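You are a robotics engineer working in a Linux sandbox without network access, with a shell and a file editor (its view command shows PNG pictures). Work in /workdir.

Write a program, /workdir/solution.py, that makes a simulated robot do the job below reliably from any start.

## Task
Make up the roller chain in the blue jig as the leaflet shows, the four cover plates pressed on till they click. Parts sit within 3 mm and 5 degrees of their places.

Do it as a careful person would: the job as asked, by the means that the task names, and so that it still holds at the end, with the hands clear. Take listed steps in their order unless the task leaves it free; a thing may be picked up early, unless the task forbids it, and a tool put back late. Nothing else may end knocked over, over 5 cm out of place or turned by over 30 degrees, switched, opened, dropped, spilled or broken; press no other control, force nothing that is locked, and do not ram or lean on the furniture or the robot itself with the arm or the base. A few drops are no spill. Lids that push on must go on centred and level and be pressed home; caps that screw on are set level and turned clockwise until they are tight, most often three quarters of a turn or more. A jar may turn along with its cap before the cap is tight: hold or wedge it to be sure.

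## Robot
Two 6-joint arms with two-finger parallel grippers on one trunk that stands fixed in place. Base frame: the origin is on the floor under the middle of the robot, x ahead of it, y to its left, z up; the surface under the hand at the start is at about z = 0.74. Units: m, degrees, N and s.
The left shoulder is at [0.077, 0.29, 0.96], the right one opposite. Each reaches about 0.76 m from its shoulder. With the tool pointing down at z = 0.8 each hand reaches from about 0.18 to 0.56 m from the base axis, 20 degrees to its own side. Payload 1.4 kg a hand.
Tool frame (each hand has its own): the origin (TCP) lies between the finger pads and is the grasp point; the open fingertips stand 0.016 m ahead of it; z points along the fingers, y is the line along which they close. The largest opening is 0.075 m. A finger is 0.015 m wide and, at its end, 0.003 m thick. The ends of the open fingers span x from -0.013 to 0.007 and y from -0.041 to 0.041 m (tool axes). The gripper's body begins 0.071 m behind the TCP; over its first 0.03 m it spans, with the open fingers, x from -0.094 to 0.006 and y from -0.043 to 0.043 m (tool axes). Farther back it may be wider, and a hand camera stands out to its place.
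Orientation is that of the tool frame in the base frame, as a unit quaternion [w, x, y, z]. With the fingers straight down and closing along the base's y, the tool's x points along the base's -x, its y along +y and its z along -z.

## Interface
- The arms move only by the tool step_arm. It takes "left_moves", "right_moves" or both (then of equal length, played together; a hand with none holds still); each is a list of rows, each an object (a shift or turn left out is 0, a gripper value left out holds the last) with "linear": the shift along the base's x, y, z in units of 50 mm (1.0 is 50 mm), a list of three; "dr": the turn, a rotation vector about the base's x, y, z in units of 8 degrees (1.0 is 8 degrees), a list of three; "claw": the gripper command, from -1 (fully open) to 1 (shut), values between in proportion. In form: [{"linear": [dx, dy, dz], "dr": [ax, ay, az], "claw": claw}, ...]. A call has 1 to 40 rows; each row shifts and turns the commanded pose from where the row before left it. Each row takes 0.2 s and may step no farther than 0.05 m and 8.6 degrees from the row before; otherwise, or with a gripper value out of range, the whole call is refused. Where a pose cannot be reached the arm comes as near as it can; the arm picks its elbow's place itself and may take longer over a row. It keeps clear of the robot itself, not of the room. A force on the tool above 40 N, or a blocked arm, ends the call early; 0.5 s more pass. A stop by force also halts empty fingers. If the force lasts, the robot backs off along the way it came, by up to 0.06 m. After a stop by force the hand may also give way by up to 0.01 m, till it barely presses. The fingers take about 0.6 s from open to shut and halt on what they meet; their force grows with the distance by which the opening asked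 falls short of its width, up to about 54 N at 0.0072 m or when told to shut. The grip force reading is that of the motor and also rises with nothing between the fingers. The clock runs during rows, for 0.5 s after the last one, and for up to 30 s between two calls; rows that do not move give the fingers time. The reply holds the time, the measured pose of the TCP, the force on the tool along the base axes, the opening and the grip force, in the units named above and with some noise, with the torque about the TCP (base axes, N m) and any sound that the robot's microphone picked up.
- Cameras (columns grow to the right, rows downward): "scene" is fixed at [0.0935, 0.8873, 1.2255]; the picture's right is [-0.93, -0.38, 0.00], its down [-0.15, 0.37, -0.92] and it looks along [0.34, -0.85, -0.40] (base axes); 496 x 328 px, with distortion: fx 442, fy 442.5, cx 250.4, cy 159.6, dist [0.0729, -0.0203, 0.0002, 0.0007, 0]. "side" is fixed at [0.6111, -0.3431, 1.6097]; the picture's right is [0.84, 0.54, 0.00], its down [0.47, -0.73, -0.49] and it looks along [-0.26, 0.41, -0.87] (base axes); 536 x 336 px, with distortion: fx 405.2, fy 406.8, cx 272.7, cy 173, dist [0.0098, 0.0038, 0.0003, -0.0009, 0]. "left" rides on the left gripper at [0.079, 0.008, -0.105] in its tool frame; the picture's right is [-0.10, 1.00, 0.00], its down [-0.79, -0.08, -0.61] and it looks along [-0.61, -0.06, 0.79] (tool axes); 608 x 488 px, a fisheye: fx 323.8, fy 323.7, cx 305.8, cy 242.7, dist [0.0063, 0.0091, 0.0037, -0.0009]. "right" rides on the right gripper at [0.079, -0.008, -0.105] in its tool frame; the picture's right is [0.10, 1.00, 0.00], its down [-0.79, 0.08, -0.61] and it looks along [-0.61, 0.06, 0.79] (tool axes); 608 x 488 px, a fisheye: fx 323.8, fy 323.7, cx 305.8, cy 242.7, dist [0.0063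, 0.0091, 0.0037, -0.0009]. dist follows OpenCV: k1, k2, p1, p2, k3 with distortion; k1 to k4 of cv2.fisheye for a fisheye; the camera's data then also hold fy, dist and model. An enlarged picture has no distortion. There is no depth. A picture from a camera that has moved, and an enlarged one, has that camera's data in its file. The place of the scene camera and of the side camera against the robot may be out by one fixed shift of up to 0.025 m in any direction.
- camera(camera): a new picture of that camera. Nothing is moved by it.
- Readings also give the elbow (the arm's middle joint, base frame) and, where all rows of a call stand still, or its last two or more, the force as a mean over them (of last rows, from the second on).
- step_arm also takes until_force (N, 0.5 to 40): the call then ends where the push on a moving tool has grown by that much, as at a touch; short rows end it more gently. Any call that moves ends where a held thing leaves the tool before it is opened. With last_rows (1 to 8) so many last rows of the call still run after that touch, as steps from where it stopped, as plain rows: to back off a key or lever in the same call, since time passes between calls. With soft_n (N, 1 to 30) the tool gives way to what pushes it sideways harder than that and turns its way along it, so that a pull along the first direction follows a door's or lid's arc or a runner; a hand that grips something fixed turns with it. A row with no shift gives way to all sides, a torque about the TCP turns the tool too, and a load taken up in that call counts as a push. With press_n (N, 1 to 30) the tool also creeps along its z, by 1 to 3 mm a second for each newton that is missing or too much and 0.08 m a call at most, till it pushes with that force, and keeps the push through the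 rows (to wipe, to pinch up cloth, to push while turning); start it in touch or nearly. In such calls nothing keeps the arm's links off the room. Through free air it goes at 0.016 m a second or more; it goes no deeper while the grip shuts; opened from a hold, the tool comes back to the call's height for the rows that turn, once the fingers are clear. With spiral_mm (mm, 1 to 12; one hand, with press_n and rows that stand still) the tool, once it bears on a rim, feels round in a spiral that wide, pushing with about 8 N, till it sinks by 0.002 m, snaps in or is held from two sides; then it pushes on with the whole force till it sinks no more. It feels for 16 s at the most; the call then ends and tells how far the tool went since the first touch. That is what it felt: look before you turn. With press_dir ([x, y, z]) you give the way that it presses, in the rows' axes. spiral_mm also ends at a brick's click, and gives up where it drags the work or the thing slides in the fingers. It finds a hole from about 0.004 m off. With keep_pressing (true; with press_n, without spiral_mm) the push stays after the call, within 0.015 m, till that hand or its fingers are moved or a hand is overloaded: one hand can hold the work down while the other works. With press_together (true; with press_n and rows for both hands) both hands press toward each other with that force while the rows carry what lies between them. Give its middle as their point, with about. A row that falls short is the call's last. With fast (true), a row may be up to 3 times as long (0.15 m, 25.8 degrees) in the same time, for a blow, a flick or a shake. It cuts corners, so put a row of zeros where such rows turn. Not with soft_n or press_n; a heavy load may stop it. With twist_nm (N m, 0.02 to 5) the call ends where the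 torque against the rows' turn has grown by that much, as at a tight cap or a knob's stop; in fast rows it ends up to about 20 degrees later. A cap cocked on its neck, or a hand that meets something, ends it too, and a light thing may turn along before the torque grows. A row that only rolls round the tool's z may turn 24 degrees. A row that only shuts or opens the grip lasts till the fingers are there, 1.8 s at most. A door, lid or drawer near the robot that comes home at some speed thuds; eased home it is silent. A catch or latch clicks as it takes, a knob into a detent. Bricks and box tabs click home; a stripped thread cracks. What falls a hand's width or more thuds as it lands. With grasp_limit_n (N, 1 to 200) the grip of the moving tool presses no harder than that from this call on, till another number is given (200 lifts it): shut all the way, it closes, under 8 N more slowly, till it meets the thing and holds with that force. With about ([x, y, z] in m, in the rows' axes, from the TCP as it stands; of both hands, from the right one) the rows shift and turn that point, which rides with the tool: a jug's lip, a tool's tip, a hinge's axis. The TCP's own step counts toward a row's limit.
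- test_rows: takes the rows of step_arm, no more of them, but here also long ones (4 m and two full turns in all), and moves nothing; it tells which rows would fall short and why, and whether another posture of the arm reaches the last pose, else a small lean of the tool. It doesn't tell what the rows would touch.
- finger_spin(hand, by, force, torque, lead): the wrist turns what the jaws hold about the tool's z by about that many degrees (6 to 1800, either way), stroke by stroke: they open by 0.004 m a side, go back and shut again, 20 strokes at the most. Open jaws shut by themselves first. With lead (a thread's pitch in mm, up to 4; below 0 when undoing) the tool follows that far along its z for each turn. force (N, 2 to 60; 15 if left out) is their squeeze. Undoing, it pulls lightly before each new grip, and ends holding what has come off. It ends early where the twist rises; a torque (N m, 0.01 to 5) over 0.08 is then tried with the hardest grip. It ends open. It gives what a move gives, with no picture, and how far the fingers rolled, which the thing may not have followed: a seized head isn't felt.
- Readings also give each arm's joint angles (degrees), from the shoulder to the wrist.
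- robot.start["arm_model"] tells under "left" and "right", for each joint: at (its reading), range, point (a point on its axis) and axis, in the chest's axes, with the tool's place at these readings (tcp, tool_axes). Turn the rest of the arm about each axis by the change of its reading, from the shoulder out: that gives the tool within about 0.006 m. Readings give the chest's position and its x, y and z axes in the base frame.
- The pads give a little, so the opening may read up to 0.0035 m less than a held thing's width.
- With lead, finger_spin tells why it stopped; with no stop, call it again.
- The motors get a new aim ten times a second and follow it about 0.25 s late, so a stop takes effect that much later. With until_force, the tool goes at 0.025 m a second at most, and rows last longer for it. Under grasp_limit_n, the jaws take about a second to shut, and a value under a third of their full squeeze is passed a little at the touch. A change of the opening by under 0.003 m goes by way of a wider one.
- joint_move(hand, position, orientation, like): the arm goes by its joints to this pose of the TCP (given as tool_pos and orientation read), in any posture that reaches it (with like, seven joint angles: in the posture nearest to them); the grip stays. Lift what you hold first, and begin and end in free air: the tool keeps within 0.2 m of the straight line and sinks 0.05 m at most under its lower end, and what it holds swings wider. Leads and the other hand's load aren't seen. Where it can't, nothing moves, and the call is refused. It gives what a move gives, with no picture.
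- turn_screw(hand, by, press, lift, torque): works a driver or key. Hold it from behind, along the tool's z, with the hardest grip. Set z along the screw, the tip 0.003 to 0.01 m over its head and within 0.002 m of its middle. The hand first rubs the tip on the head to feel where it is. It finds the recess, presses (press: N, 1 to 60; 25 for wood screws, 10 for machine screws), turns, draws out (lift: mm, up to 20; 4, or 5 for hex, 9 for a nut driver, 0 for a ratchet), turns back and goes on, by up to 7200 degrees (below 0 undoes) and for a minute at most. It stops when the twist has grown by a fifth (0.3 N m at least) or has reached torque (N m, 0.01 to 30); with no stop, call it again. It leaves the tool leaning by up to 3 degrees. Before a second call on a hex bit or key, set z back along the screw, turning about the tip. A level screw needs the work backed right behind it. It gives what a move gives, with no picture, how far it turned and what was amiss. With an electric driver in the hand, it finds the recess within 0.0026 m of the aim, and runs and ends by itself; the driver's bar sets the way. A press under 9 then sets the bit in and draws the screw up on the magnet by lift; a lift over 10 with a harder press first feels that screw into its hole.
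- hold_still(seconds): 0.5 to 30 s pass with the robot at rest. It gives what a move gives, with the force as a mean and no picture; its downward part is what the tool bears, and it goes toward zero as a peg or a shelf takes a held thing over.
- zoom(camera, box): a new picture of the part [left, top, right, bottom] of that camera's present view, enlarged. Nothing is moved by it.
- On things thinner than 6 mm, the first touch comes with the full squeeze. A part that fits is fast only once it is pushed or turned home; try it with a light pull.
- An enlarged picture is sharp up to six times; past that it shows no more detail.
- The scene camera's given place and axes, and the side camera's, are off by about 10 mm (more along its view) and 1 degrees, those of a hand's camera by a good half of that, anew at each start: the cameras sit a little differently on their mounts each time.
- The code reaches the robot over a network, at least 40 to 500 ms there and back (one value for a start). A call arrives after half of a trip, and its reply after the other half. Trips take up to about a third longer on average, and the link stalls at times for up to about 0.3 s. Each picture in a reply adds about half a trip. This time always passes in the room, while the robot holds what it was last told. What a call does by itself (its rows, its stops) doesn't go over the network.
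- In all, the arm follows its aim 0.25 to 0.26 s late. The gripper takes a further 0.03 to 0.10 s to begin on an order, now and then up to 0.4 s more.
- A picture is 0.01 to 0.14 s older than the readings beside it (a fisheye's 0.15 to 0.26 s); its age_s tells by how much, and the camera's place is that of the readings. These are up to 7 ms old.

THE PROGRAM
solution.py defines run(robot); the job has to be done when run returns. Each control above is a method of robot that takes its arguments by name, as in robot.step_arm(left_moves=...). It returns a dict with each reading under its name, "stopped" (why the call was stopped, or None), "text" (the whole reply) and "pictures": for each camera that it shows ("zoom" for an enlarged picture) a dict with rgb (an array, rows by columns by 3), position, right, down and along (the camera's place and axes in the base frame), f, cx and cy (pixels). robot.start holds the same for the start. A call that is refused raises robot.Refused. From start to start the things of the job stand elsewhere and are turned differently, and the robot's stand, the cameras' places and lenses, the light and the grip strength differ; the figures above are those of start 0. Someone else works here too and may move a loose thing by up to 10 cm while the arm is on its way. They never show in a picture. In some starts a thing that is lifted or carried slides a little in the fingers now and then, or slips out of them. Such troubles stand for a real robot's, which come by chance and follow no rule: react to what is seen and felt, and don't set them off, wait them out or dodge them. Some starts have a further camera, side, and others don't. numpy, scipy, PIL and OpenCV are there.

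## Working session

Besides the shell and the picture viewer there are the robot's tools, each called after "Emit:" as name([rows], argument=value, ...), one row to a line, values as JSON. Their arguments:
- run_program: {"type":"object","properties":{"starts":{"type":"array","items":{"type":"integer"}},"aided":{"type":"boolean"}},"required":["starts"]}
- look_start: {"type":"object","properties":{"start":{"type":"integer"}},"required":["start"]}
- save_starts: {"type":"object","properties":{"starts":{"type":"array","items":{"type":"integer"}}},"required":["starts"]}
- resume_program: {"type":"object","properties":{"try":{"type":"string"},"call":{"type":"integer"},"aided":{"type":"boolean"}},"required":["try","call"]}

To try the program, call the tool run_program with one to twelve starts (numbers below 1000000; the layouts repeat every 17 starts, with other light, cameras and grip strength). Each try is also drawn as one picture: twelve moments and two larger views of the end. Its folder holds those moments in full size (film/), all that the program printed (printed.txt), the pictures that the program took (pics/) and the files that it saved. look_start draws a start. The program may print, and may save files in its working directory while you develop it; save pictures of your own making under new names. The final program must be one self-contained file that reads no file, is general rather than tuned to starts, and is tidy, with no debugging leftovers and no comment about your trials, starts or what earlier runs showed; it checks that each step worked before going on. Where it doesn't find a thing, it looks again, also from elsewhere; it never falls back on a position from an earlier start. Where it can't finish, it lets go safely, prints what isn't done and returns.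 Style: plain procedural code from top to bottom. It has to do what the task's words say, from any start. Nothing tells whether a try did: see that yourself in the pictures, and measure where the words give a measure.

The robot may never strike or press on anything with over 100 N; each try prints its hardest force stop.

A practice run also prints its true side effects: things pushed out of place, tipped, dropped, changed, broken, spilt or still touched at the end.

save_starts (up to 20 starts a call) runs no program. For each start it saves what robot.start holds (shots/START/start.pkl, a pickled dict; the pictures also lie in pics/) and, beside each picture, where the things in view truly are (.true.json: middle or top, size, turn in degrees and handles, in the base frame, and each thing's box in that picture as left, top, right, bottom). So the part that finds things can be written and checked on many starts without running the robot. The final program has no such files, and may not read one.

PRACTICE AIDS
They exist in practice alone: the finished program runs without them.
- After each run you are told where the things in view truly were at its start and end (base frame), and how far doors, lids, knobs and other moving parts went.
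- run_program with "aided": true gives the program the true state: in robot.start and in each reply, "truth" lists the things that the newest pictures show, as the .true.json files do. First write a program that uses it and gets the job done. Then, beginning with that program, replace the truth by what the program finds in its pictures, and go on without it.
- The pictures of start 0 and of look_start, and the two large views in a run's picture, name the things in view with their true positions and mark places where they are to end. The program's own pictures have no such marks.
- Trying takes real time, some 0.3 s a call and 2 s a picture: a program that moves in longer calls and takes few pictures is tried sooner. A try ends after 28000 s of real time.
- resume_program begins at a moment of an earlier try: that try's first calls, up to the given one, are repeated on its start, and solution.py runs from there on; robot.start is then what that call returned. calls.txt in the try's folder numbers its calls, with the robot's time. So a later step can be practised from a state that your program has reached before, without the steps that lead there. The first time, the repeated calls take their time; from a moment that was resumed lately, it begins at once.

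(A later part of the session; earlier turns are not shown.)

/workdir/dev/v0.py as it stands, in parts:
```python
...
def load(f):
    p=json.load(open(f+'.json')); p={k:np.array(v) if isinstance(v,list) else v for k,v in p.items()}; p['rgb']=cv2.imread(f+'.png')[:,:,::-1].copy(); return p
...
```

View /workdir/start0/pics/000_side.png

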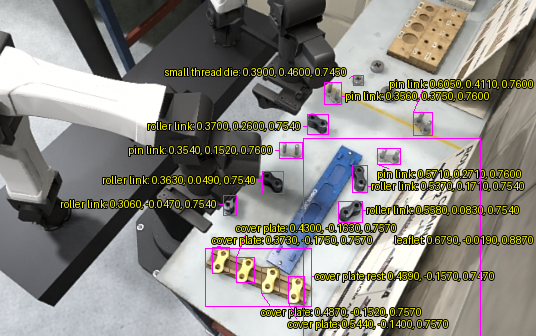

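View /workdir/dev/j2.jpg

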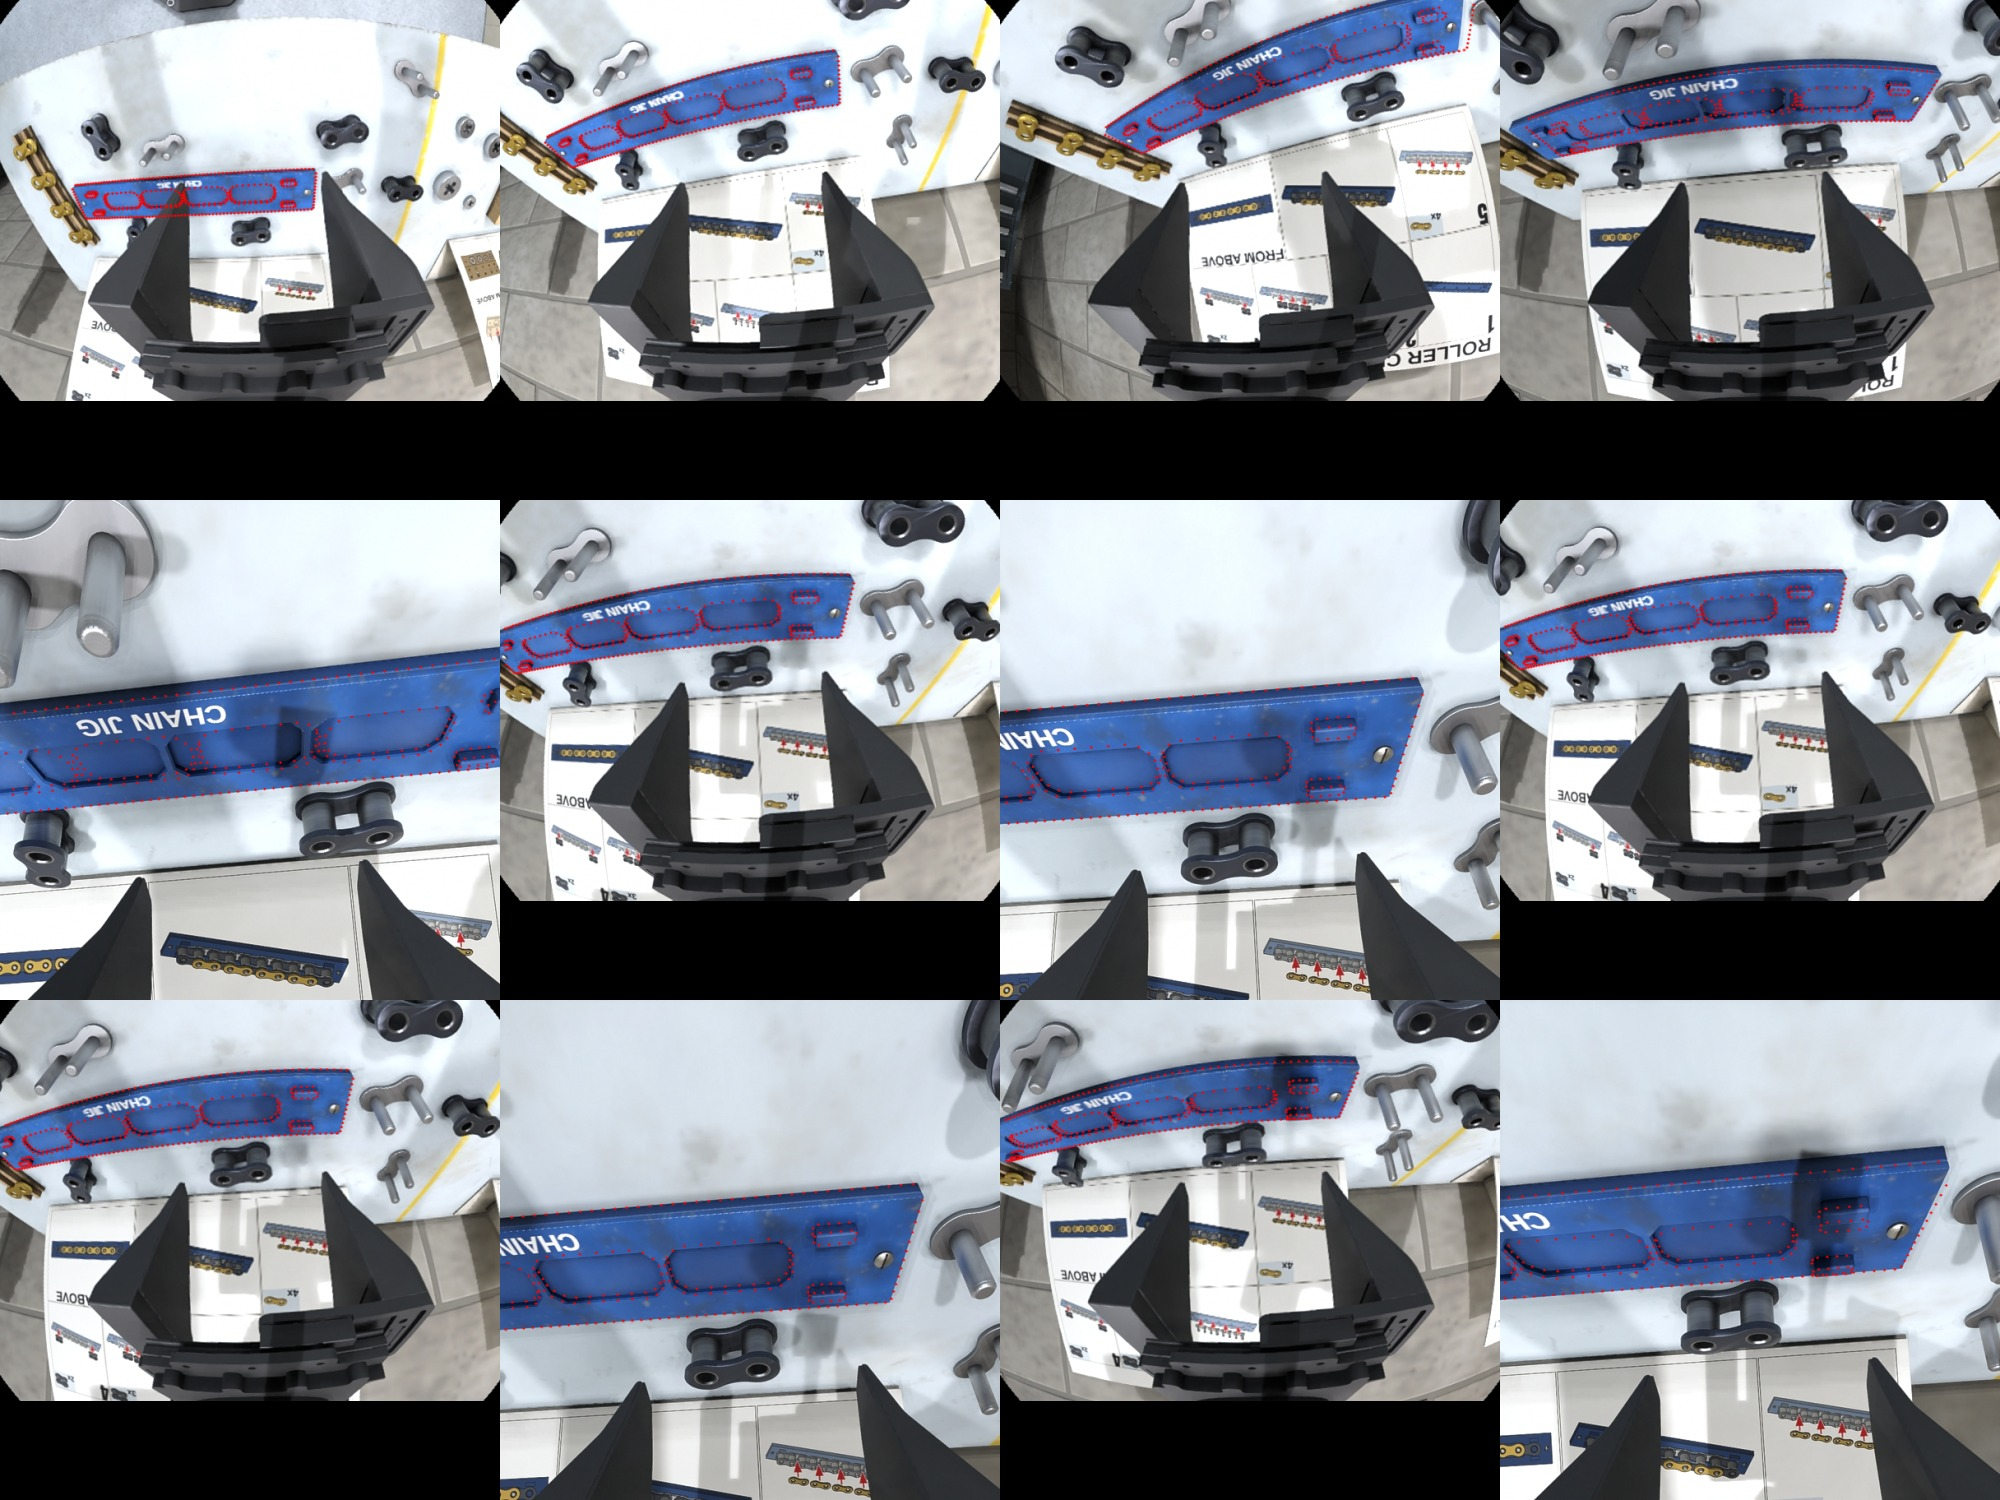

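```bash
cd /workdir; cat dev/t.py; cat dev/t3.py; ls runs/007_start2 runs/006_start2; python3 -c "
import pickle
for f in ['runs/006_start2/log.pkl','runs/006_start19/log.pkl']:
    L=pickle.load(open(f,'rb')); print([(l['name'],l['h'],l['p']['rgb'].shape[0],round(l['p']['f'])) for l in L])
"; cat shots/2/pics/*left.true.json | head -c 1500; cat runs/006_start2/printed.txt | head -40
```

```text
from v0 import *
import sys
from scipy.optimize import minimize
L=pickle.load(open('../runs/007_start2/log.pkl','rb'))
sheet([l['p']['rgb'] for l in L if l['name'] in('gripper','fingers-1','fingers0','fingers1')],'b.jpg',cols=4,size=496)
def coarse(p,cam,J,pivot):
    m=blue(p).astype(np.float32)
    Y,X=np.meshgrid(np.arange(-190,191,6.),np.arange(-42,43,4.)); P=np.c_[X.ravel(),Y.ravel(),0*X.ravel()]
    w=np.where((abs(P[:,0]+2)<32)&(abs(P[:,1])<180),1,-2.)
    mb=cv2.GaussianBlur(m,(0,0),3)
    def sc(x):
        uv=pixels(p,app(inv(cam)@move(x,pivot)@J,P)).astype(np.float32)
        return -(cv2.remap(mb,uv[None,:,0],uv[None,:,1],1)[0]*w).mean()+0.004*np.sum((x/[15,15,15,4,4,4])**2)
    c=[np.array([a,b,0,0,0,y]) for a in range(-40,41,8) for b in range(-40,41,8) for y in (-6,-3,0,3,6)]
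    x=min(c,key=sc); x=minimize(sc,x,method='Nelder-Mead',options=dict(initial_simplex=x+np.r_[np.zeros((1,6)),np.diag([5,5,5,2,2,2])],maxfev=500)).x
    return move(x,pivot)@J
OUT={}
for run in ('2','17','6','14'):
    L=pickle.load(open(f'../runs/007_start{run}/log.pkl','rb')); ims=[]; OUT[run]=[]
    for l in L:
        if l['name'] not in('start','pose','posez'): continue
        p=l['p']; cam=cam_pose(p); J=at(l['jig'][0]*1000,l['jig'][1]*1000,748); Tt=tool(l['r'],l['h'])
        T=coarse(p,cam,J,Tt[:3,3]) if l['name']!='posez' else T
        T,s,d=fit(p,cam,T,jig_edges,[15,15,15,4,4,4],Tt[:3,3],widths=(3,2,2,1.5,1.5,1,1,1,1))
        if d is None: continue
        true=J@inv(T)@Tt; e=np.r_[true[:3,3]-Tt[:3,3],np.degrees(rotvec(true[:3,:3]@Tt[:3,:3].T))]
        print(run,l['h'],l['name'],'%.2f'%s,e,'tool',np.degrees(rotvec(Tt[:3,:3].T@true[:3,:3])),np.sqrt(np.diag(d['cov'])))
        ims.append(draw(p,cam,T,jig_edges)); p.pop('feat'); l['T']=T; l['s']=s; OUT[run].append(l)
    sheet(ims[2:14],f'j{run}.jpg',cols=4,size=500)
pickle.dump(OUT,open('jigfits.pkl','wb'))
from v0 import *
from scipy.optimize import least_squares
L=pickle.load(open('../runs/006_start2/log.pkl','rb')); pa={l['name']:l for l in L}['jigend2']['p']
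L=pickle.load(open('../runs/007_start2/log.pkl','rb')); pb=[l for l in L if l['name']=='posez'][3]['p']
k=1932/1953
ua=lambda q:(np.array(q)/k+.5)/3.5-.5+[50,190]
ub=lambda q:(np.array(q)/k-[0,1225]+.5)/3.5-.5+[50,150]
names=['w','h','px','py','c','qx','qy','qc','ch','pd','l']
def f(x):
    w,h,px,py,c,qx,qy,qc,ch,pd,l=x[12:]
    A=inv(cam_pose(pa))@pose(rot(x[3:6]),x[:3]); B=inv(cam_pose(pb))@pose(rot(x[9:12]),x[6:9])
    PA=[((-px,96-py+c,0),(190,596)),((-px,96+py-c,0),(1178,520)),((c-px,96+py,0),(1298,612)),((px-c,96+py,0),(1283,842)),((px,96+py-c,0),(1163,932)),((px,96-py+c,0),(318,991)),((px-c,96-py,0),(180,915)),((c-px,96-py,0),(103,703)),
     ((qc-qx,96-qy,-ch),(124,690)),((qx-qc,96-qy,-ch),(197,901)),((qx,96-qy+qc,-ch),(330,970)),((qx,96+qy-qc,-ch),(1153,912)),((qx-qc,96+qy,-ch),(1266,824)),((qc-qx,96+qy,-ch),(1277,603)),
     ((qx-qc,96-qy,-pd),(205,875)),((qx,96-qy+qc,-pd),(333,941)),((qx,96+qy-qc,-pd),(1152,884)),((qx-qc,96+qy,-pd),(1262,797)),
     ((px-c,32+py,0),(128,920)),((px,32+py-c,0),(47,1010)),((c-px,32+py,0),(48,710))]
    PB=[((-w,l,0),(1718,1400)),((w,l,0),(1519,1820)),((-w,l,-h),(1697,1306)),((-px,96-py+c,0),(499,1642)),((-px,96+py-c,0),(1010,1598)),((c-px,96+py,0),(1074,1643)),((px,96-py+c,0),(577,1815)),((px-c,96-py,0),(506,1785)),((c-px,96-py,0),(457,1692)),((-px,32+py-c,0),(345,1657)),((c-px,32+py,0),(436,1698)),((px-c,32+py,0),(472,1785)),((px,32+py-c,0),(443,1825))]
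    r=[pixels(pa,app(A,P))-ua(q) for P,q in PA]+[pixels(pb,app(B,P))-ub(q) for P,q in PB]
    for p,C,u,ls in ((pa,A,ua,[(w,0,(0,1192),(1932,1067)),(-w,0,(0,315),(1932,158)),(-w,-h,(0,178),(1932,14)),(-w,-pd,(0,270),(1932,108))]),(pb,B,ub,[(-w,-h,(0,1461),(1690,1307)),(-w,0,(0,1554),(1700,1403)),(w,0,(500,1902),(1519,1820))])):
        for X,Z,q0,q1 in ls:
            a,b=pixels(p,app(C,[[X,60,Z],[X,160,Z]])); n=unit(b-a)[::-1]*[1,-1]
            r.append([(u(q0)-a)@n,(u(q1)-a)@n])
    return np.concatenate(r)
s=least_squares(f,[535,60,749,0,0,0]*2+[30,9,14.5,30.5,8,13.5,29.5,8,1,3,180],loss='soft_l1',f_scale=.4)
print(dict(zip(names,s.x[12:].round(2))),np.abs(s.fun).mean(),np.abs(s.fun).max(),np.degrees(s.x[3:6]),np.degrees(s.x[9:12]))
T=pose(rot(s.x[3:6]),s.x[:3])
ims=[grid(rectify(pa,cam_pose(pa),T,z,(-32,32),(125,160),.06),(-32,32),(125,160),.06,step=2) for z in (0,5,6)]
cv2.imwrite('a.jpg',np.hstack(ims)[:,:,::-1])
runs/006_start2:
calls.txt
film
film.png
log.pkl
pics
printed.txt
solution.py

runs/007_start2:
calls.txt
film
film.png
log.pkl
pics
printed.txt
solution.py
[('a', 'left', 488, 324), ('jigend', 'left', 608, 1004), ('roller', 'left', 608, 963), ('b', 'left', 488, 324), ('jigend2', 'left', 608, 895), ('c', 'left', 488, 324), ('pin', 'left', 608, 1131), ('fingers', 'left', 608, 558), ('fingers0', 'left', 608, 743), ('fingers0.6', 'left', 608, 743), ('fingers1', 'left', 608, 743), ('d', 'left', 488, 324), ('roller2', 'left', 608, 1215), ('gripper', 'left', 324, 1438), ('gripper2', 'left', 324, 1438), ('e', 'right', 488, 324), ('plate', 'right', 608, 1223), ('f', 'right', 488, 324), ('plate2', 'right', 608, 1176), ('g', 'right', 488, 324), ('jigend3', 'right', 608, 896)]
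[('a', 'left', 488, 324), ('jigend', 'left', 608, 1005), ('roller', 'left', 608, 979), ('b', 'left', 488, 324), ('jigend2', 'left', 608, 903), ('c', 'left', 488, 324), ('pin', 'left', 608, 1128), ('fingers', 'left', 608, 559), ('fingers0', 'left', 608, 742), ('fingers0.6', 'left', 608, 742), ('fingers1', 'left', 608, 742), ('d', 'left', 488, 324), ('roller2', 'left', 608, 1215), ('gripper', 'left', 324, 1291), ('gripper2', 'left', 324, 1291), ('e', 'right', 488, 324), ('plate', 'right', 608, 1218), ('f', 'right', 488, 324), ('plate2', 'right', 608, 1177), ('g', 'right', 488, 324), ('jigend3', 'right', 608, 900)]
{"time_s": 0.0, "things": [{"name": "pin link", "centre": [0.461, 0.048, 0.76], "size": [0.058, 0.026, 0.039], "yaw": 100.0, "tilt": 0, "foot_top_z": [0.74, 0.779], "box": [177, 209, 224, 244]}, {"name": "pin link", "centre": [0.384, 0.357, 0.76], "size": [0.058, 0.026, 0.039], "yaw": 55.0, "tilt": 0, "foot_top_z": [0.74, 0.779], "box": [442, 127, 492, 174]}, {"name": "pin link", "centre": [0.628, 0.318, 0.76], "size": [0.058, 0.026, 0.039], "yaw": 173.0, "tilt": 0, "foot_top_z": [0.74, 0.779]}, {"name": "pin link", "centre": [0.526, 0.279, 0.76], "size": [0.058, 0.026, 0.039], "yaw": -65.0, "tilt": 0, "foot_top_z": [0.74, 0.779], "box": [368, 247, 393, 281]}, {"name": "roller link", "centre": [0.534, 0.367, 0.754], "size": [0.058, 0.026, 0.029], "yaw": -90.0, "tilt": 0, "foot_top_z": [0.74, 0.769], "box": [433, 247, 478, 277]}, {"name": "roller link", "centre": [0.596, 0.149, 0.754], "size": [0.058, 0.026, 0.029], "yaw": -81.0, "tilt": 0, "foot_top_z": [0.74, 0.769], "box": [271, 290, 314, 321]}, {"name": "roller link", "centre": [0.431, -0.029, 0.754], "size": [0.058, 0.026, 0.029], "yaw": 17.0, "tilt": 0, "foot_top_z": [0.74, 0.769], "box": [113, 183, 157, 236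]}, {"name": "roller link", "centre": [0.449, 0.265, 0.754], "size": [0.058, 0.026, 0.029], "yaw": 104.0, "tilt": 0, "foot_top_z": [0.74, 0.769], "box": [358, 187, 413, 227]}, {"name": "roller link", "centre": [0.597, -0.031, 0.754], "size": [0.058, 0.026, 0.029], "yaw": 159.0, "tilt": 0, "foot_top_z": [0.74, 0.769]},0 0.0378
0.6 0.015
1 0.0
```

```bash
cd /workdir; mkdir -p src; cat > src/a_geometry.py <<'EOF'
"""Makes up the roller chain in the blue jig. Lengths are in mm, angles in degrees, poses are 4x4 matrices."""
import cv2
import numpy as np
from numpy.linalg import inv, norm
from scipy.spatial.transform import Rotation

HANDS = ('left', 'right')
UP = np.array([0., 0., 1.])


# ---------------------------------------------------------------- poses

def rot(turn):
    return cv2.Rodrigues(np.radians(np.array(turn, float)))[0]


def turn_of(R):
    return np.degrees(Rotation.from_matrix(R[:3, :3]).as_rotvec())


def pose(R, p):
    T = np.eye(4)
    T[:3, :3], T[:3, 3] = R, p
    return T


def at(x, y, z, yaw=0):
    return pose(rot([0, 0, yaw]), [x, y, z])


def apply(T, points):
    return np.asarray(points) @ T[:3, :3].T + T[:3, 3]


def unit(v):
    return v / (norm(v, axis=-1, keepdims=True) + 1e-12)


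def yaw_of(T):
    return np.degrees(np.arctan2(-T[0, 1], T[1, 1]))


def nudged(T, step, pivot=None):
    """T shifted by step[:3] and turned by step[3:] about the pivot (its own origin if none is given)."""
    pivot = T[:3, 3] if pivot is None else pivot
    R = rot(step[3:])
    return pose(R, pivot + step[:3] - R @ pivot) @ T


def gap(A, B):
    """The step that takes pose A to pose B."""
    return np.r_[B[:3, 3] - A[:3, 3], turn_of(B[:3, :3] @ A[:3, :3].T)]


def raised(T, height):
    return at(0, 0, height) @ T


def hand_pose(p, yaw, tilt):
    """Yaw 0 has the camera toward the robot; tilt leans the fingers away from the camera's side."""
    return pose(rot([0, 0, yaw]) @ rot([0, 180 - tilt, 0]), p)


# ---------------------------------------------------------------- the arms

SHOULDER = {'left': np.array([60., 300., 960.]), 'right': np.array([60., -300., 960.])}
UPPER_ARM, FOREARM = 264., 252.3


def arm(hand, T):
    """For a tool pose: the joint angles, a point on each joint's axis, the axes, and the arm's stretch."""
    x, z = T[:3, 0], T[:3, 2]
    wrist = T[:3, 3] - 166.5 * z - 43.4 * x
    out = unit((wrist - SHOULDER[hand]) * [1, 1, 0])
    across = np.array([-out[1], out[0], 0])
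    link = unit(z - (z @ across) * across)
    shoulder, knuckle = SHOULDER[hand] + 20 * out, wrist - 74 * link
    span = knuckle - shoulder
    stretch = norm(span)
    bend = np.arccos(np.clip((stretch ** 2 - UPPER_ARM ** 2 - FOREARM ** 2) / (2 * UPPER_ARM * FOREARM), -1, 1))
    lean = np.arctan2(span @ out, span[2]) - np.arctan2(FOREARM * np.sin(bend), UPPER_ARM + FOREARM * np.cos(bend))
    elbow = shoulder + UPPER_ARM * (np.sin(lean) * out + np.cos(lean) * UP)
    bend += np.radians(13.8)
    normal = np.cross(across, link)
    joints = np.degrees([np.arctan2(out[1], out[0]), lean, bend,
                         np.arctan2(link @ out, link[2]) % (2 * np.pi) - lean - bend,
                         np.arcsin(z @ across), np.arctan2(np.cross(normal, x) @ z, normal @ x)])
    points = np.array([SHOULDER[hand], shoulder, elbow, knuckle, wrist, wrist])
    return joints, points, np.array([UP, across, across, across, -normal, z]), stretch


def tool_reading(reply, hand):
    w, x, y, z = reply[hand + '_orientation']
    return pose(Rotation.from_quat([x, y, z, w]).as_matrix(), 1000 * np.array(reply[hand + '_tool_pos']))
EOF
cat > dev/e5.py <<'EOF'
import pickle
np.set_printoptions(suppress=True,linewidth=200,precision=2)
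CMD={}
def rows_to(h,T,step=30,n=None):
    g=gap(CMD[h],T); n=n or max(1,int(np.ceil(max(norm(g[:3])/step,norm(g[3:])/7))))
    CMD[h]=T.copy(); return [{'linear':(g[:3]/n/50).tolist(),'dr':(g[3:]/n/8).tolist()} for _ in range(n)]
LOG=[]
def run(robot):
    h='left'; CMD[h]=tool_reading(robot.start,h); rng=np.random.default_rng(1)
    def call(rows,T,tag):
        r=robot.step_arm(left_moves=rows); M=tool_reading(r,h)
        print(tag,'%.1f'%r['time'],gap(T,M),'lag',arm(h,CMD[h])[0]-arm(h,M)[0]); LOG.append((tag,CMD[h].copy(),M,r['time'],r['left_joint angles']))
        return M
    for p,yaw,tilt in (((485,100,820),0,6),((535,60,820),0,20),((585,20,820),0,35),((450,250,820),60,15)):
        T=hand_pose(p,yaw,tilt); print('POSE',p,arm(h,T)[0],arm(h,T)[3])
        out=unit((T[:3,3]-SHOULDER[h])*[1,1,0]); side=np.cross(UP,out)
        for name,B,n in (('A',-10*out+6*side+16*UP,2),('B',-7*out+5*side+14*UP,4)):
            call(rows_to(h,nudged(T,np.r_[rng.normal(0,20,2),40,0,0,0])),T,'far')
            C=T.copy()
            for i in range(4):
                M=call(rows_to(h,nudged(C,np.r_[B,0,0,0]),n=1)+[{'linear':[0,0,0]}]+rows_to(h,C,n=n)+[{'linear':[0,0,0]}],T,name+str(i))
                if i<3: C=nudged(C,gap(M,T))
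            for d in (4,8,16):
                call(rows_to(h,raised(C,-d),n=2),raised(T,-d),' down%d'%d)
        C=raised(T,10); call(rows_to(h,C),C,'small')
        for i in range(5):
            v=np.r_[rng.normal(0,1,3)*[1.5,1.5,1.5],0,0,0]
            for k in range(4):
                C=nudged(C,v); call(rows_to(h,C,n=1),C,'  s')
    pickle.dump(LOG,open('log.pkl','wb'))
EOF
cat src/a_geometry.py dev/e5.py > solution.py; python3 -c "
exec(open('solution.py').read())
import pickle
S=pickle.load(open('shots/2/start.pkl','rb'))
for h in HANDS: print(arm(h,tool_reading(S,h))); print(S['arm_model'][h])
"
```

```text
(array([-19.13,  17.82,  88.85,  73.18,  -0.43, -19.13]), array([[  60.  ,  300.  ,  960.  ],
       [  78.9 ,  293.45,  960.  ],
       [ 155.25,  266.97, 1211.33],
       [ 393.32,  184.4 , 1198.69],
       [ 393.5 ,  184.33, 1124.69],
       [ 393.5 ,  184.33, 1124.69]]), array([[ 0.  ,  0.  ,  1.  ],
       [ 0.33,  0.94,  0.  ],
       [ 0.33,  0.94,  0.  ],
       [ 0.33,  0.94,  0.  ],
       [ 0.94, -0.33,  0.  ],
       [ 0.  , -0.01, -1.  ]]), np.float64(409.54565649672253))
{'at': [19.13, 18.03, 0.0, 88.61, 73.25, 89.64, 19.11], 'range': [[-148.0, 173.0], [-88.0, 118.0], [0.0, 0.0], [2.0, 175.0], [-88.0, 88.0], [2.0, 178.0], [-118.0, 118.0]], 'point': [[0.06, 0.3, -0.0409], [0.0789, 0.2934, 0.0], [0.0789, 0.2934, 0.0], [0.1561, 0.2667, 0.251], [0.3941, 0.1841, 0.2384], [0.4315, 0.1712, 0.1644], [0.3942, 0.1839, 0.1291]], 'axis': [[0.0, 0.0, -1.0], [0.3276, 0.9448, 0.0], [0.0, 0.0, 0.0], [0.3276, 0.9448, 0.0], [0.3276, 0.9448, 0.0], [0.9448, -0.3276, 0.0018], [0.0003, 0.0065, 1.0]], 'slides': [False, False, False, False, False, False, False], 'tcp': [0.3502, 0.183, -0.0019], 'tool_axes': [[-1.0, 0.0003, 0.0003], [0.0003, 1.0, -0.0065], [-0.0003, -0.0065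, -1.0]]}
(array([29.94, 13.84, 86.44, 79.8 ,  0.31, 29.83]), array([[  60.  , -300.  ,  960.  ],
       [  77.33, -290.02,  960.  ],
       [ 132.04, -258.51, 1216.34],
       [ 350.26, -132.82, 1231.82],
       [ 350.17, -132.88, 1157.82],
       [ 350.17, -132.88, 1157.82]]), array([[ 0.  ,  0.  ,  1.  ],
       [-0.5 ,  0.87,  0.  ],
       [-0.5 ,  0.87,  0.  ],
       [-0.5 ,  0.87,  0.  ],
       [ 0.87,  0.5 , -0.  ],
       [-0.  ,  0.  , -1.  ]]), np.float64(416.0396586825483))
{'at': [29.94, 13.92, 0.0, 86.36, 79.77, 89.78, 29.85], 'range': [[-148.0, 173.0], [-88.0, 118.0], [0.0, 0.0], [2.0, 175.0], [-88.0, 88.0], [2.0, 178.0], [-118.0, 118.0]], 'point': [[0.06, -0.3, -0.0409], [0.0773, -0.29, 0.0], [0.0773, -0.29, 0.0], [0.1324, -0.2583, 0.2562], [0.3505, -0.1326, 0.2716], [0.3847, -0.113, 0.1975], [0.3504, -0.1326, 0.1623]], 'axis': [[0.0, 0.0, 1.0], [-0.4991, 0.8665, 0.0], [0.0, 0.0, 0.0], [-0.4991, 0.8665, 0.0], [-0.4991, 0.8665, 0.0], [-0.8665, -0.4991, 0.0009], [-0.0027, 0.0029, -1.0]], 'slides': [False, False, False, False, False, False, False], 'tcp': [0.306, -0.1323, 0.0314], 'tool_axes': [[-1.0, -0.0016, 0.0027], [-0.0016, 1.0, 0.0029], [-0.0027, 0.0029, -1.0]]}
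```

Emit:
run_program(starts=[2,20])

```text
start 2: the program ran to its end; ended at 167 s after 148 calls; force stops 0; side effects: none; picture: runs/008_start2/film.png
truly, at the start (base frame, m): pin link middle [0.461, 0.048, 0.76], turned 100.0 degrees; pin link middle [0.384, 0.357, 0.76], turned 55.0 degrees; pin link middle [0.628, 0.318, 0.76], turned 173.0 degrees; pin link middle [0.526, 0.279, 0.76], turned -65.0 degrees; roller link middle [0.534, 0.367, 0.754], turned -90.0 degrees; roller link middle [0.596, 0.149, 0.754], turned -81.0 degrees; roller link middle [0.431, -0.029, 0.754], turned 17.0 degrees; roller link middle [0.449, 0.265, 0.754], turned 104.0 degrees; roller link middle [0.597, -0.031, 0.754], turned 159.0 degrees; cover plate middle [0.427, -0.179, 0.757], turned -77.0 degrees; cover plate middle [0.484, -0.168, 0.757], turned -82.0 degrees; cover plate middle [0.541, -0.157, 0.757], turned -78.0 degrees; cover plate middle [0.598, -0.147, 0.757], turned -76.0 degrees; cover plate rest middle [0.512, -0.163, 0.747], turned 11.0 degrees; small thread die middle [0.44, 0.46, 0.745], turned -102.0 degrees; largest thread die middle [0.535, 0.455, 0.749], turned -80.0 degrees
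truly, at the end (base frame, m): pin link middle [0.461, 0.048, 0.76], turned 100.0 degrees; pin link middle [0.384, 0.357, 0.76], turned 55.0 degrees; pin link middle [0.628, 0.318, 0.76], turned 173.0 degrees; pin link middle [0.526, 0.279, 0.76], turned -65.0 degrees; roller link middle [0.534, 0.367, 0.754], turned -90.0 degrees; roller link middle [0.596, 0.149, 0.754], turned -81.0 degrees; roller link middle [0.431, -0.029, 0.754], turned 17.0 degrees; roller link middle [0.449, 0.265, 0.754], turned 104.0 degrees; roller link middle [0.597, -0.031, 0.754], turned 159.0 degrees; cover plate middle [0.427, -0.179, 0.757], turned -77.0 degrees; cover plate middle [0.484, -0.168, 0.757], turned -82.0 degrees; cover plate middle [0.541, -0.157, 0.757], turned -78.0 degrees; cover plate middle [0.598, -0.147, 0.757], turned -76.0 degrees; small thread die middle [0.44, 0.46, 0.745], turned -102.0 degrees; largest thread die middle [0.535, 0.455, 0.749], turned -80.0 degrees; leaflet middle [0.724, 0.06, 0.887], turned -90.0 degrees
]
B0 139.9 [0.9  2.   0.9  0.06 0.03 0.17] lag [-0.28 -0.06  0.32 -0.27 -0.04 -0.12]
B1 141.9 [-0.7   0.2   0.1   0.05  0.3   0.04] lag [-0.29 -0.15  0.52 -0.69 -0.05 -0.09]
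B2 143.9 [ 0.8   0.   -0.4  -0.09 -0.28 -0.39] lag [-0.33 -0.08  0.29 -0.13  0.04 -0.52]
B3 146.0 [-0.2   0.   -0.2   0.05  0.3   0.04] lag [-0.32 -0.32  0.63 -0.56  0.02 -0.47]
 down4 147.0 [ 1.7  -0.3   1.3   0.06  0.03  0.17] lag [-0.3  -0.32  1.02 -0.71 -0.04 -0.32]
 down8 148.1 [ 2.2  -1.3   2.    0.07 -0.23  0.14] lag [-0.14 -0.16  0.94 -0.56 -0.1  -0.19]
 down16 149.1 [ 2.   -1.2   2.1   0.13 -0.06  0.06] lag [-0.14 -0.22  1.08 -0.8  -0.12 -0.27]
small 149.9 [ 0.2  -0.1  -4.    0.13  0.59  0.24] lag [ 0.03 -0.94  0.53 -0.26 -0.07  0.27]
  s 150.8 [ 0.69  0.87 -2.34  0.2   0.5   0.13] lag [-0.08 -0.77  0.68 -0.44 -0.13  0.04]
  s 151.6 [1.18 2.45 0.02 0.04 0.26 0.35] lag [-0.37 -0.38  0.63 -0.51 -0.   -0.02]
  s 152.5 [1.27 1.42 0.58 0.05 0.3  0.04] lag [-0.23 -0.39  0.8  -0.66  0.01 -0.19]
  s 153.3 [1.66 0.79 1.04 0.06 0.05 0.02] lag [-0.12 -0.24  0.66 -0.45 -0.05 -0.12]
  s 154.2 [1.86 1.49 1.09 0.06 0.03 0.17] lag [-0.23 -0.24  0.67 -0.45 -0.05 -0.07]
  s 155.1 [ 1.46  1.19  0.14 -0.04 -0.03  0.16] lag [-0.22 -0.21  0.37 -0.12  0.04 -0.06]
  s 155.9 [ 2.37  1.29  0.68 -0.03 -0.02  0.06] lag [-0.24 -0.32  0.7  -0.31  0.04 -0.19]
  s 156.8 [ 2.27  0.59  0.43 -0.03 -0.02  0.06] lag [-0.14 -0.36  0.69 -0.29  0.03 -0.08]
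  s 157.6 [ 2.43  0.77  0.45 -0.07 -0.18  0.04] lag [-0.18 -0.24  0.51 -0.04  0.05 -0.14]
  s 158.5 [ 2.69  0.54  0.17 -0.07 -0.18  0.04] lag [-0.15 -0.33  0.58 -0.03  0.05 -0.11]
  s 159.3 [ 2.35  0.71  1.09 -0.17 -0.23  0.03] lag [-0.21 -0.11  0.44 -0.03  0.14 -0.18]
  s 160.2 [ 2.11  1.29  0.4  -0.14 -0.09  0.14] lag [-0.28 -0.23  0.48 -0.11  0.13 -0.13]
  s 161.0 [ 1.47  0.63  0.62 -0.14 -0.09  0.14] lag [-0.18 -0.12  0.35 -0.12  0.12 -0.02]
  s 161.8 [ 2.33  0.68  0.84 -0.13 -0.08  0.05] lag [-0.2  -0.27  0.65 -0.25  0.12 -0.14]
  s 162.7 [ 2.    0.93  0.75 -0.14 -0.09  0.14] lag [-0.23 -0.2   0.51 -0.19  0.13 -0.07]
  s 163.5 [ 1.76  0.77  0.87 -0.14 -0.09  0.14] lag [-0.2  -0.15  0.46 -0.2   0.13 -0.04]
  s 164.4 [ 1.53  0.79  0.83 -0.13 -0.08  0.05] lag [-0.19 -0.11  0.39 -0.14  0.12 -0.14]
  s 165.2 [ 1.6   0.11  0.68 -0.13 -0.08  0.05] lag [-0.1  -0.17  0.45 -0.17  0.11 -0.04]
  s 166.1 [ 1.58  0.03  0.34 -0.24 -0.14  0.13] lag [-0.13 -0.13  0.3   0.01  0.21  0.02]
  s 166.9 [ 2.35 -0.45  0.29 -0.18 -0.24  0.12] lag [-0.05 -0.24  0.46  0.02  0.13  0.09]

start 20: the program ran to its end; ended at 167 s after 148 calls; force stops 0; side effects: none; picture: runs/008_start20/film.png
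truly, at the start (base frame, m): pin link middle [0.398, 0.246, 0.76], turned 26.0 degrees; pin link middle [0.621, 0.087, 0.76], turned 101.0 degrees; pin link middle [0.438, 0.362, 0.76], turned -95.0 degrees; pin link middle [0.579, 0.34, 0.76], turned 27.0 degrees; roller link middle [0.485, 0.113, 0.754], turned 80.0 degrees; roller link middle [0.463, 0.025, 0.754], turned 135.0 degrees; roller link middle [0.541, 0.262, 0.754], turned 163.0 degrees; roller link middle [0.388, -0.136, 0.754], turned 11.0 degrees; roller link middle [0.358, 0.011, 0.754], turned -146.0 degrees; cover plate middle [0.369, -0.222, 0.757], turned -91.0 degrees; cover plate middle [0.426, -0.225, 0.757], turned -96.0 degrees; cover plate middle [0.484, -0.229, 0.757], turned -92.0 degrees; cover plate middle [0.542, -0.232, 0.757], turned -90.0 degrees; cover plate rest middle [0.455, -0.227, 0.747], turned -3.0 degrees; small thread die middle [0.44, 0.46, 0.745], turned -102.0 degrees; leaflet middle [0.724, 0.06, 0.887], turned -90.0 degrees
truly, at the end (base frame, m): pin link middle [0.398, 0.246, 0.76], turned 26.0 degrees; pin link middle [0.621, 0.087, 0.76], turned 101.0 degrees; pin link middle [0.438, 0.362, 0.76], turned -95.0 degrees; pin link middle [0.579, 0.34, 0.76], turned 27.0 degrees; roller link middle [0.485, 0.113, 0.754], turned 80.0 degrees; roller link middle [0.463, 0.025, 0.754], turned 135.0 degrees; roller link middle [0.541, 0.262, 0.754], turned 163.0 degrees; roller link middle [0.388, -0.136, 0.754], turned 11.0 degrees; roller link middle [0.358, 0.011, 0.754], turned -146.0 degrees; cover plate middle [0.369, -0.222, 0.757], turned -91.0 degrees; cover plate middle [0.426, -0.225, 0.757], turned -96.0 degrees; cover plate middle [0.484, -0.229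, 0.757], turned -92.0 degrees; cover plate middle [0.542, -0.232, 0.757], turned -90.0 degrees; small thread die middle [0.44, 0.46, 0.745], turned -102.0 degrees; largest thread die middle [0.535, 0.455, 0.749], turned -80.0 degrees; cover plate rest middle [0.455, -0.227, 0.747], turned -3.0 degrees
 0.11  0.49 -0.19] lag [-0.3  -0.11  0.29 -0.56  0.   -0.5 ]
B1 141.9 [ 0.8  -0.4  -0.4   0.02 -0.13  0.15] lag [-0.24 -0.22  0.37 -0.45 -0.05 -0.29]
B2 144.0 [-1.    0.1   0.6   0.03 -0.12  0.05] lag [-0.21  0.13 -0.04 -0.29 -0.1  -0.22]
B3 146.0 [ 0.2  -0.1   0.6  -0.08  0.1  -0.09] lag [-0.24  0.08  0.18 -0.53  0.   -0.33]
 down4 147.1 [ 1.8  -1.3   1.3  -0.06 -0.16 -0.12] lag [-0.08  0.02  0.47 -0.53 -0.06 -0.2 ]
 down8 148.1 [ 3.   -1.2   2.5  -0.1  -0.59 -0.01] lag [-0.11  0.26  0.35 -0.25 -0.09 -0.12]
 down16 149.1 [ 3.2  -1.5   1.9  -0.1  -0.31 -0.14] lag [-0.09 -0.04  0.72 -0.56 -0.04 -0.22]
small 150.0 [-1.1   0.8  -4.7  -0.02  0.65  0.08] lag [-0.14 -0.75  0.04  0.08  0.11 -0.05]
  s 150.8 [-1.61 -0.13 -2.84  0.05  0.56 -0.03] lag [ 0.04 -0.43 -0.   -0.13  0.03  0.01]
  s 151.7 [-0.62  0.45 -0.88  0.02  0.15 -0.08] lag [-0.05 -0.07 -0.1   0.05  0.01 -0.13]
  s 152.6 [-0.23  0.62  0.48  0.02  0.15 -0.08] lag [-0.09 -0.01  0.14 -0.25  0.02 -0.16]
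  s 153.4 [-0.24  0.79  1.34 -0.07  0.11 -0.19] lag [-0.14  0.14  0.11 -0.27  0.11 -0.33]
  s 154.2 [-0.94  0.79  0.19 -0.04  0.27 -0.12] lag [-0.13  0.03  0.01 -0.23  0.11 -0.25]
  s 155.1 [ 0.86  1.09  0.94 -0.11 -0.04 -0.26] lag [-0.22  0.03  0.19 -0.05  0.16 -0.49]
  s 155.9 [ 0.47  0.09  0.78 -0.22 -0.11 -0.12] lag [-0.11  0.12 -0.01  0.08  0.22 -0.22]
  s 156.7 [ 0.77  0.99  1.33 -0.06 -0.16 -0.12] lag [-0.18  0.16  0.07  0.01  0.07 -0.3 ]
  s 157.6 [ 1.13  0.67  0.95 -0.16 -0.21 -0.13] lag [-0.17  0.11  0.06  0.14  0.16 -0.3 ]
  s 158.4 [ 0.49  0.74  1.07 -0.26 -0.27 -0.14] lag [-0.21  0.31 -0.24  0.33  0.25 -0.34]
  s 159.2 [ 0.75  0.51  0.49 -0.22 -0.11 -0.12] lag [-0.17  0.06  0.02  0.14  0.22 -0.28]
  s 160.1 [ 1.01 -0.31  0.8  -0.16 -0.21 -0.13] lag [-0.03  0.08  0.07  0.13  0.14 -0.16]
  s 160.9 [ 0.67  0.23  0.62 -0.32 -0.17 -0.13] lag [-0.17  0.14 -0.08  0.24  0.31 -0.28]
  s 161.7 [-0.57  0.38 -0.26 -0.27  0.   -0.27] lag [-0.15  0.16 -0.33  0.31  0.3  -0.41]
  s 162.6 [-1.6   0.83 -0.15 -0.17  0.06 -0.26] lag [-0.15  0.33 -0.59  0.32  0.22 -0.4 ]
  s 163.4 [-0.04  0.57  0.17 -0.28 -0.02 -0.11] lag [-0.19  0.11 -0.15  0.17  0.3  -0.29]
  s 164.2 [ 0.13  0.49  0.33 -0.28 -0.02 -0.11] lag [-0.18  0.09 -0.08  0.11  0.29 -0.28]
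  s 165.1 [ 0.2   0.51  0.48 -0.26 -0.27 -0.14] lag [-0.16  0.3  -0.4   0.48  0.24 -0.29]
  s 165.9 [ 0.08 -0.57  0.94 -0.16 -0.21 -0.13] lag [ 0.02  0.26 -0.21  0.21  0.13 -0.1 ]
  s 166.8 [ 0.25 -1.15  0.29 -0.16 -0.21 -0.13] lag [ 0.1   0.14 -0.17  0.27  0.13 -0.02]
```

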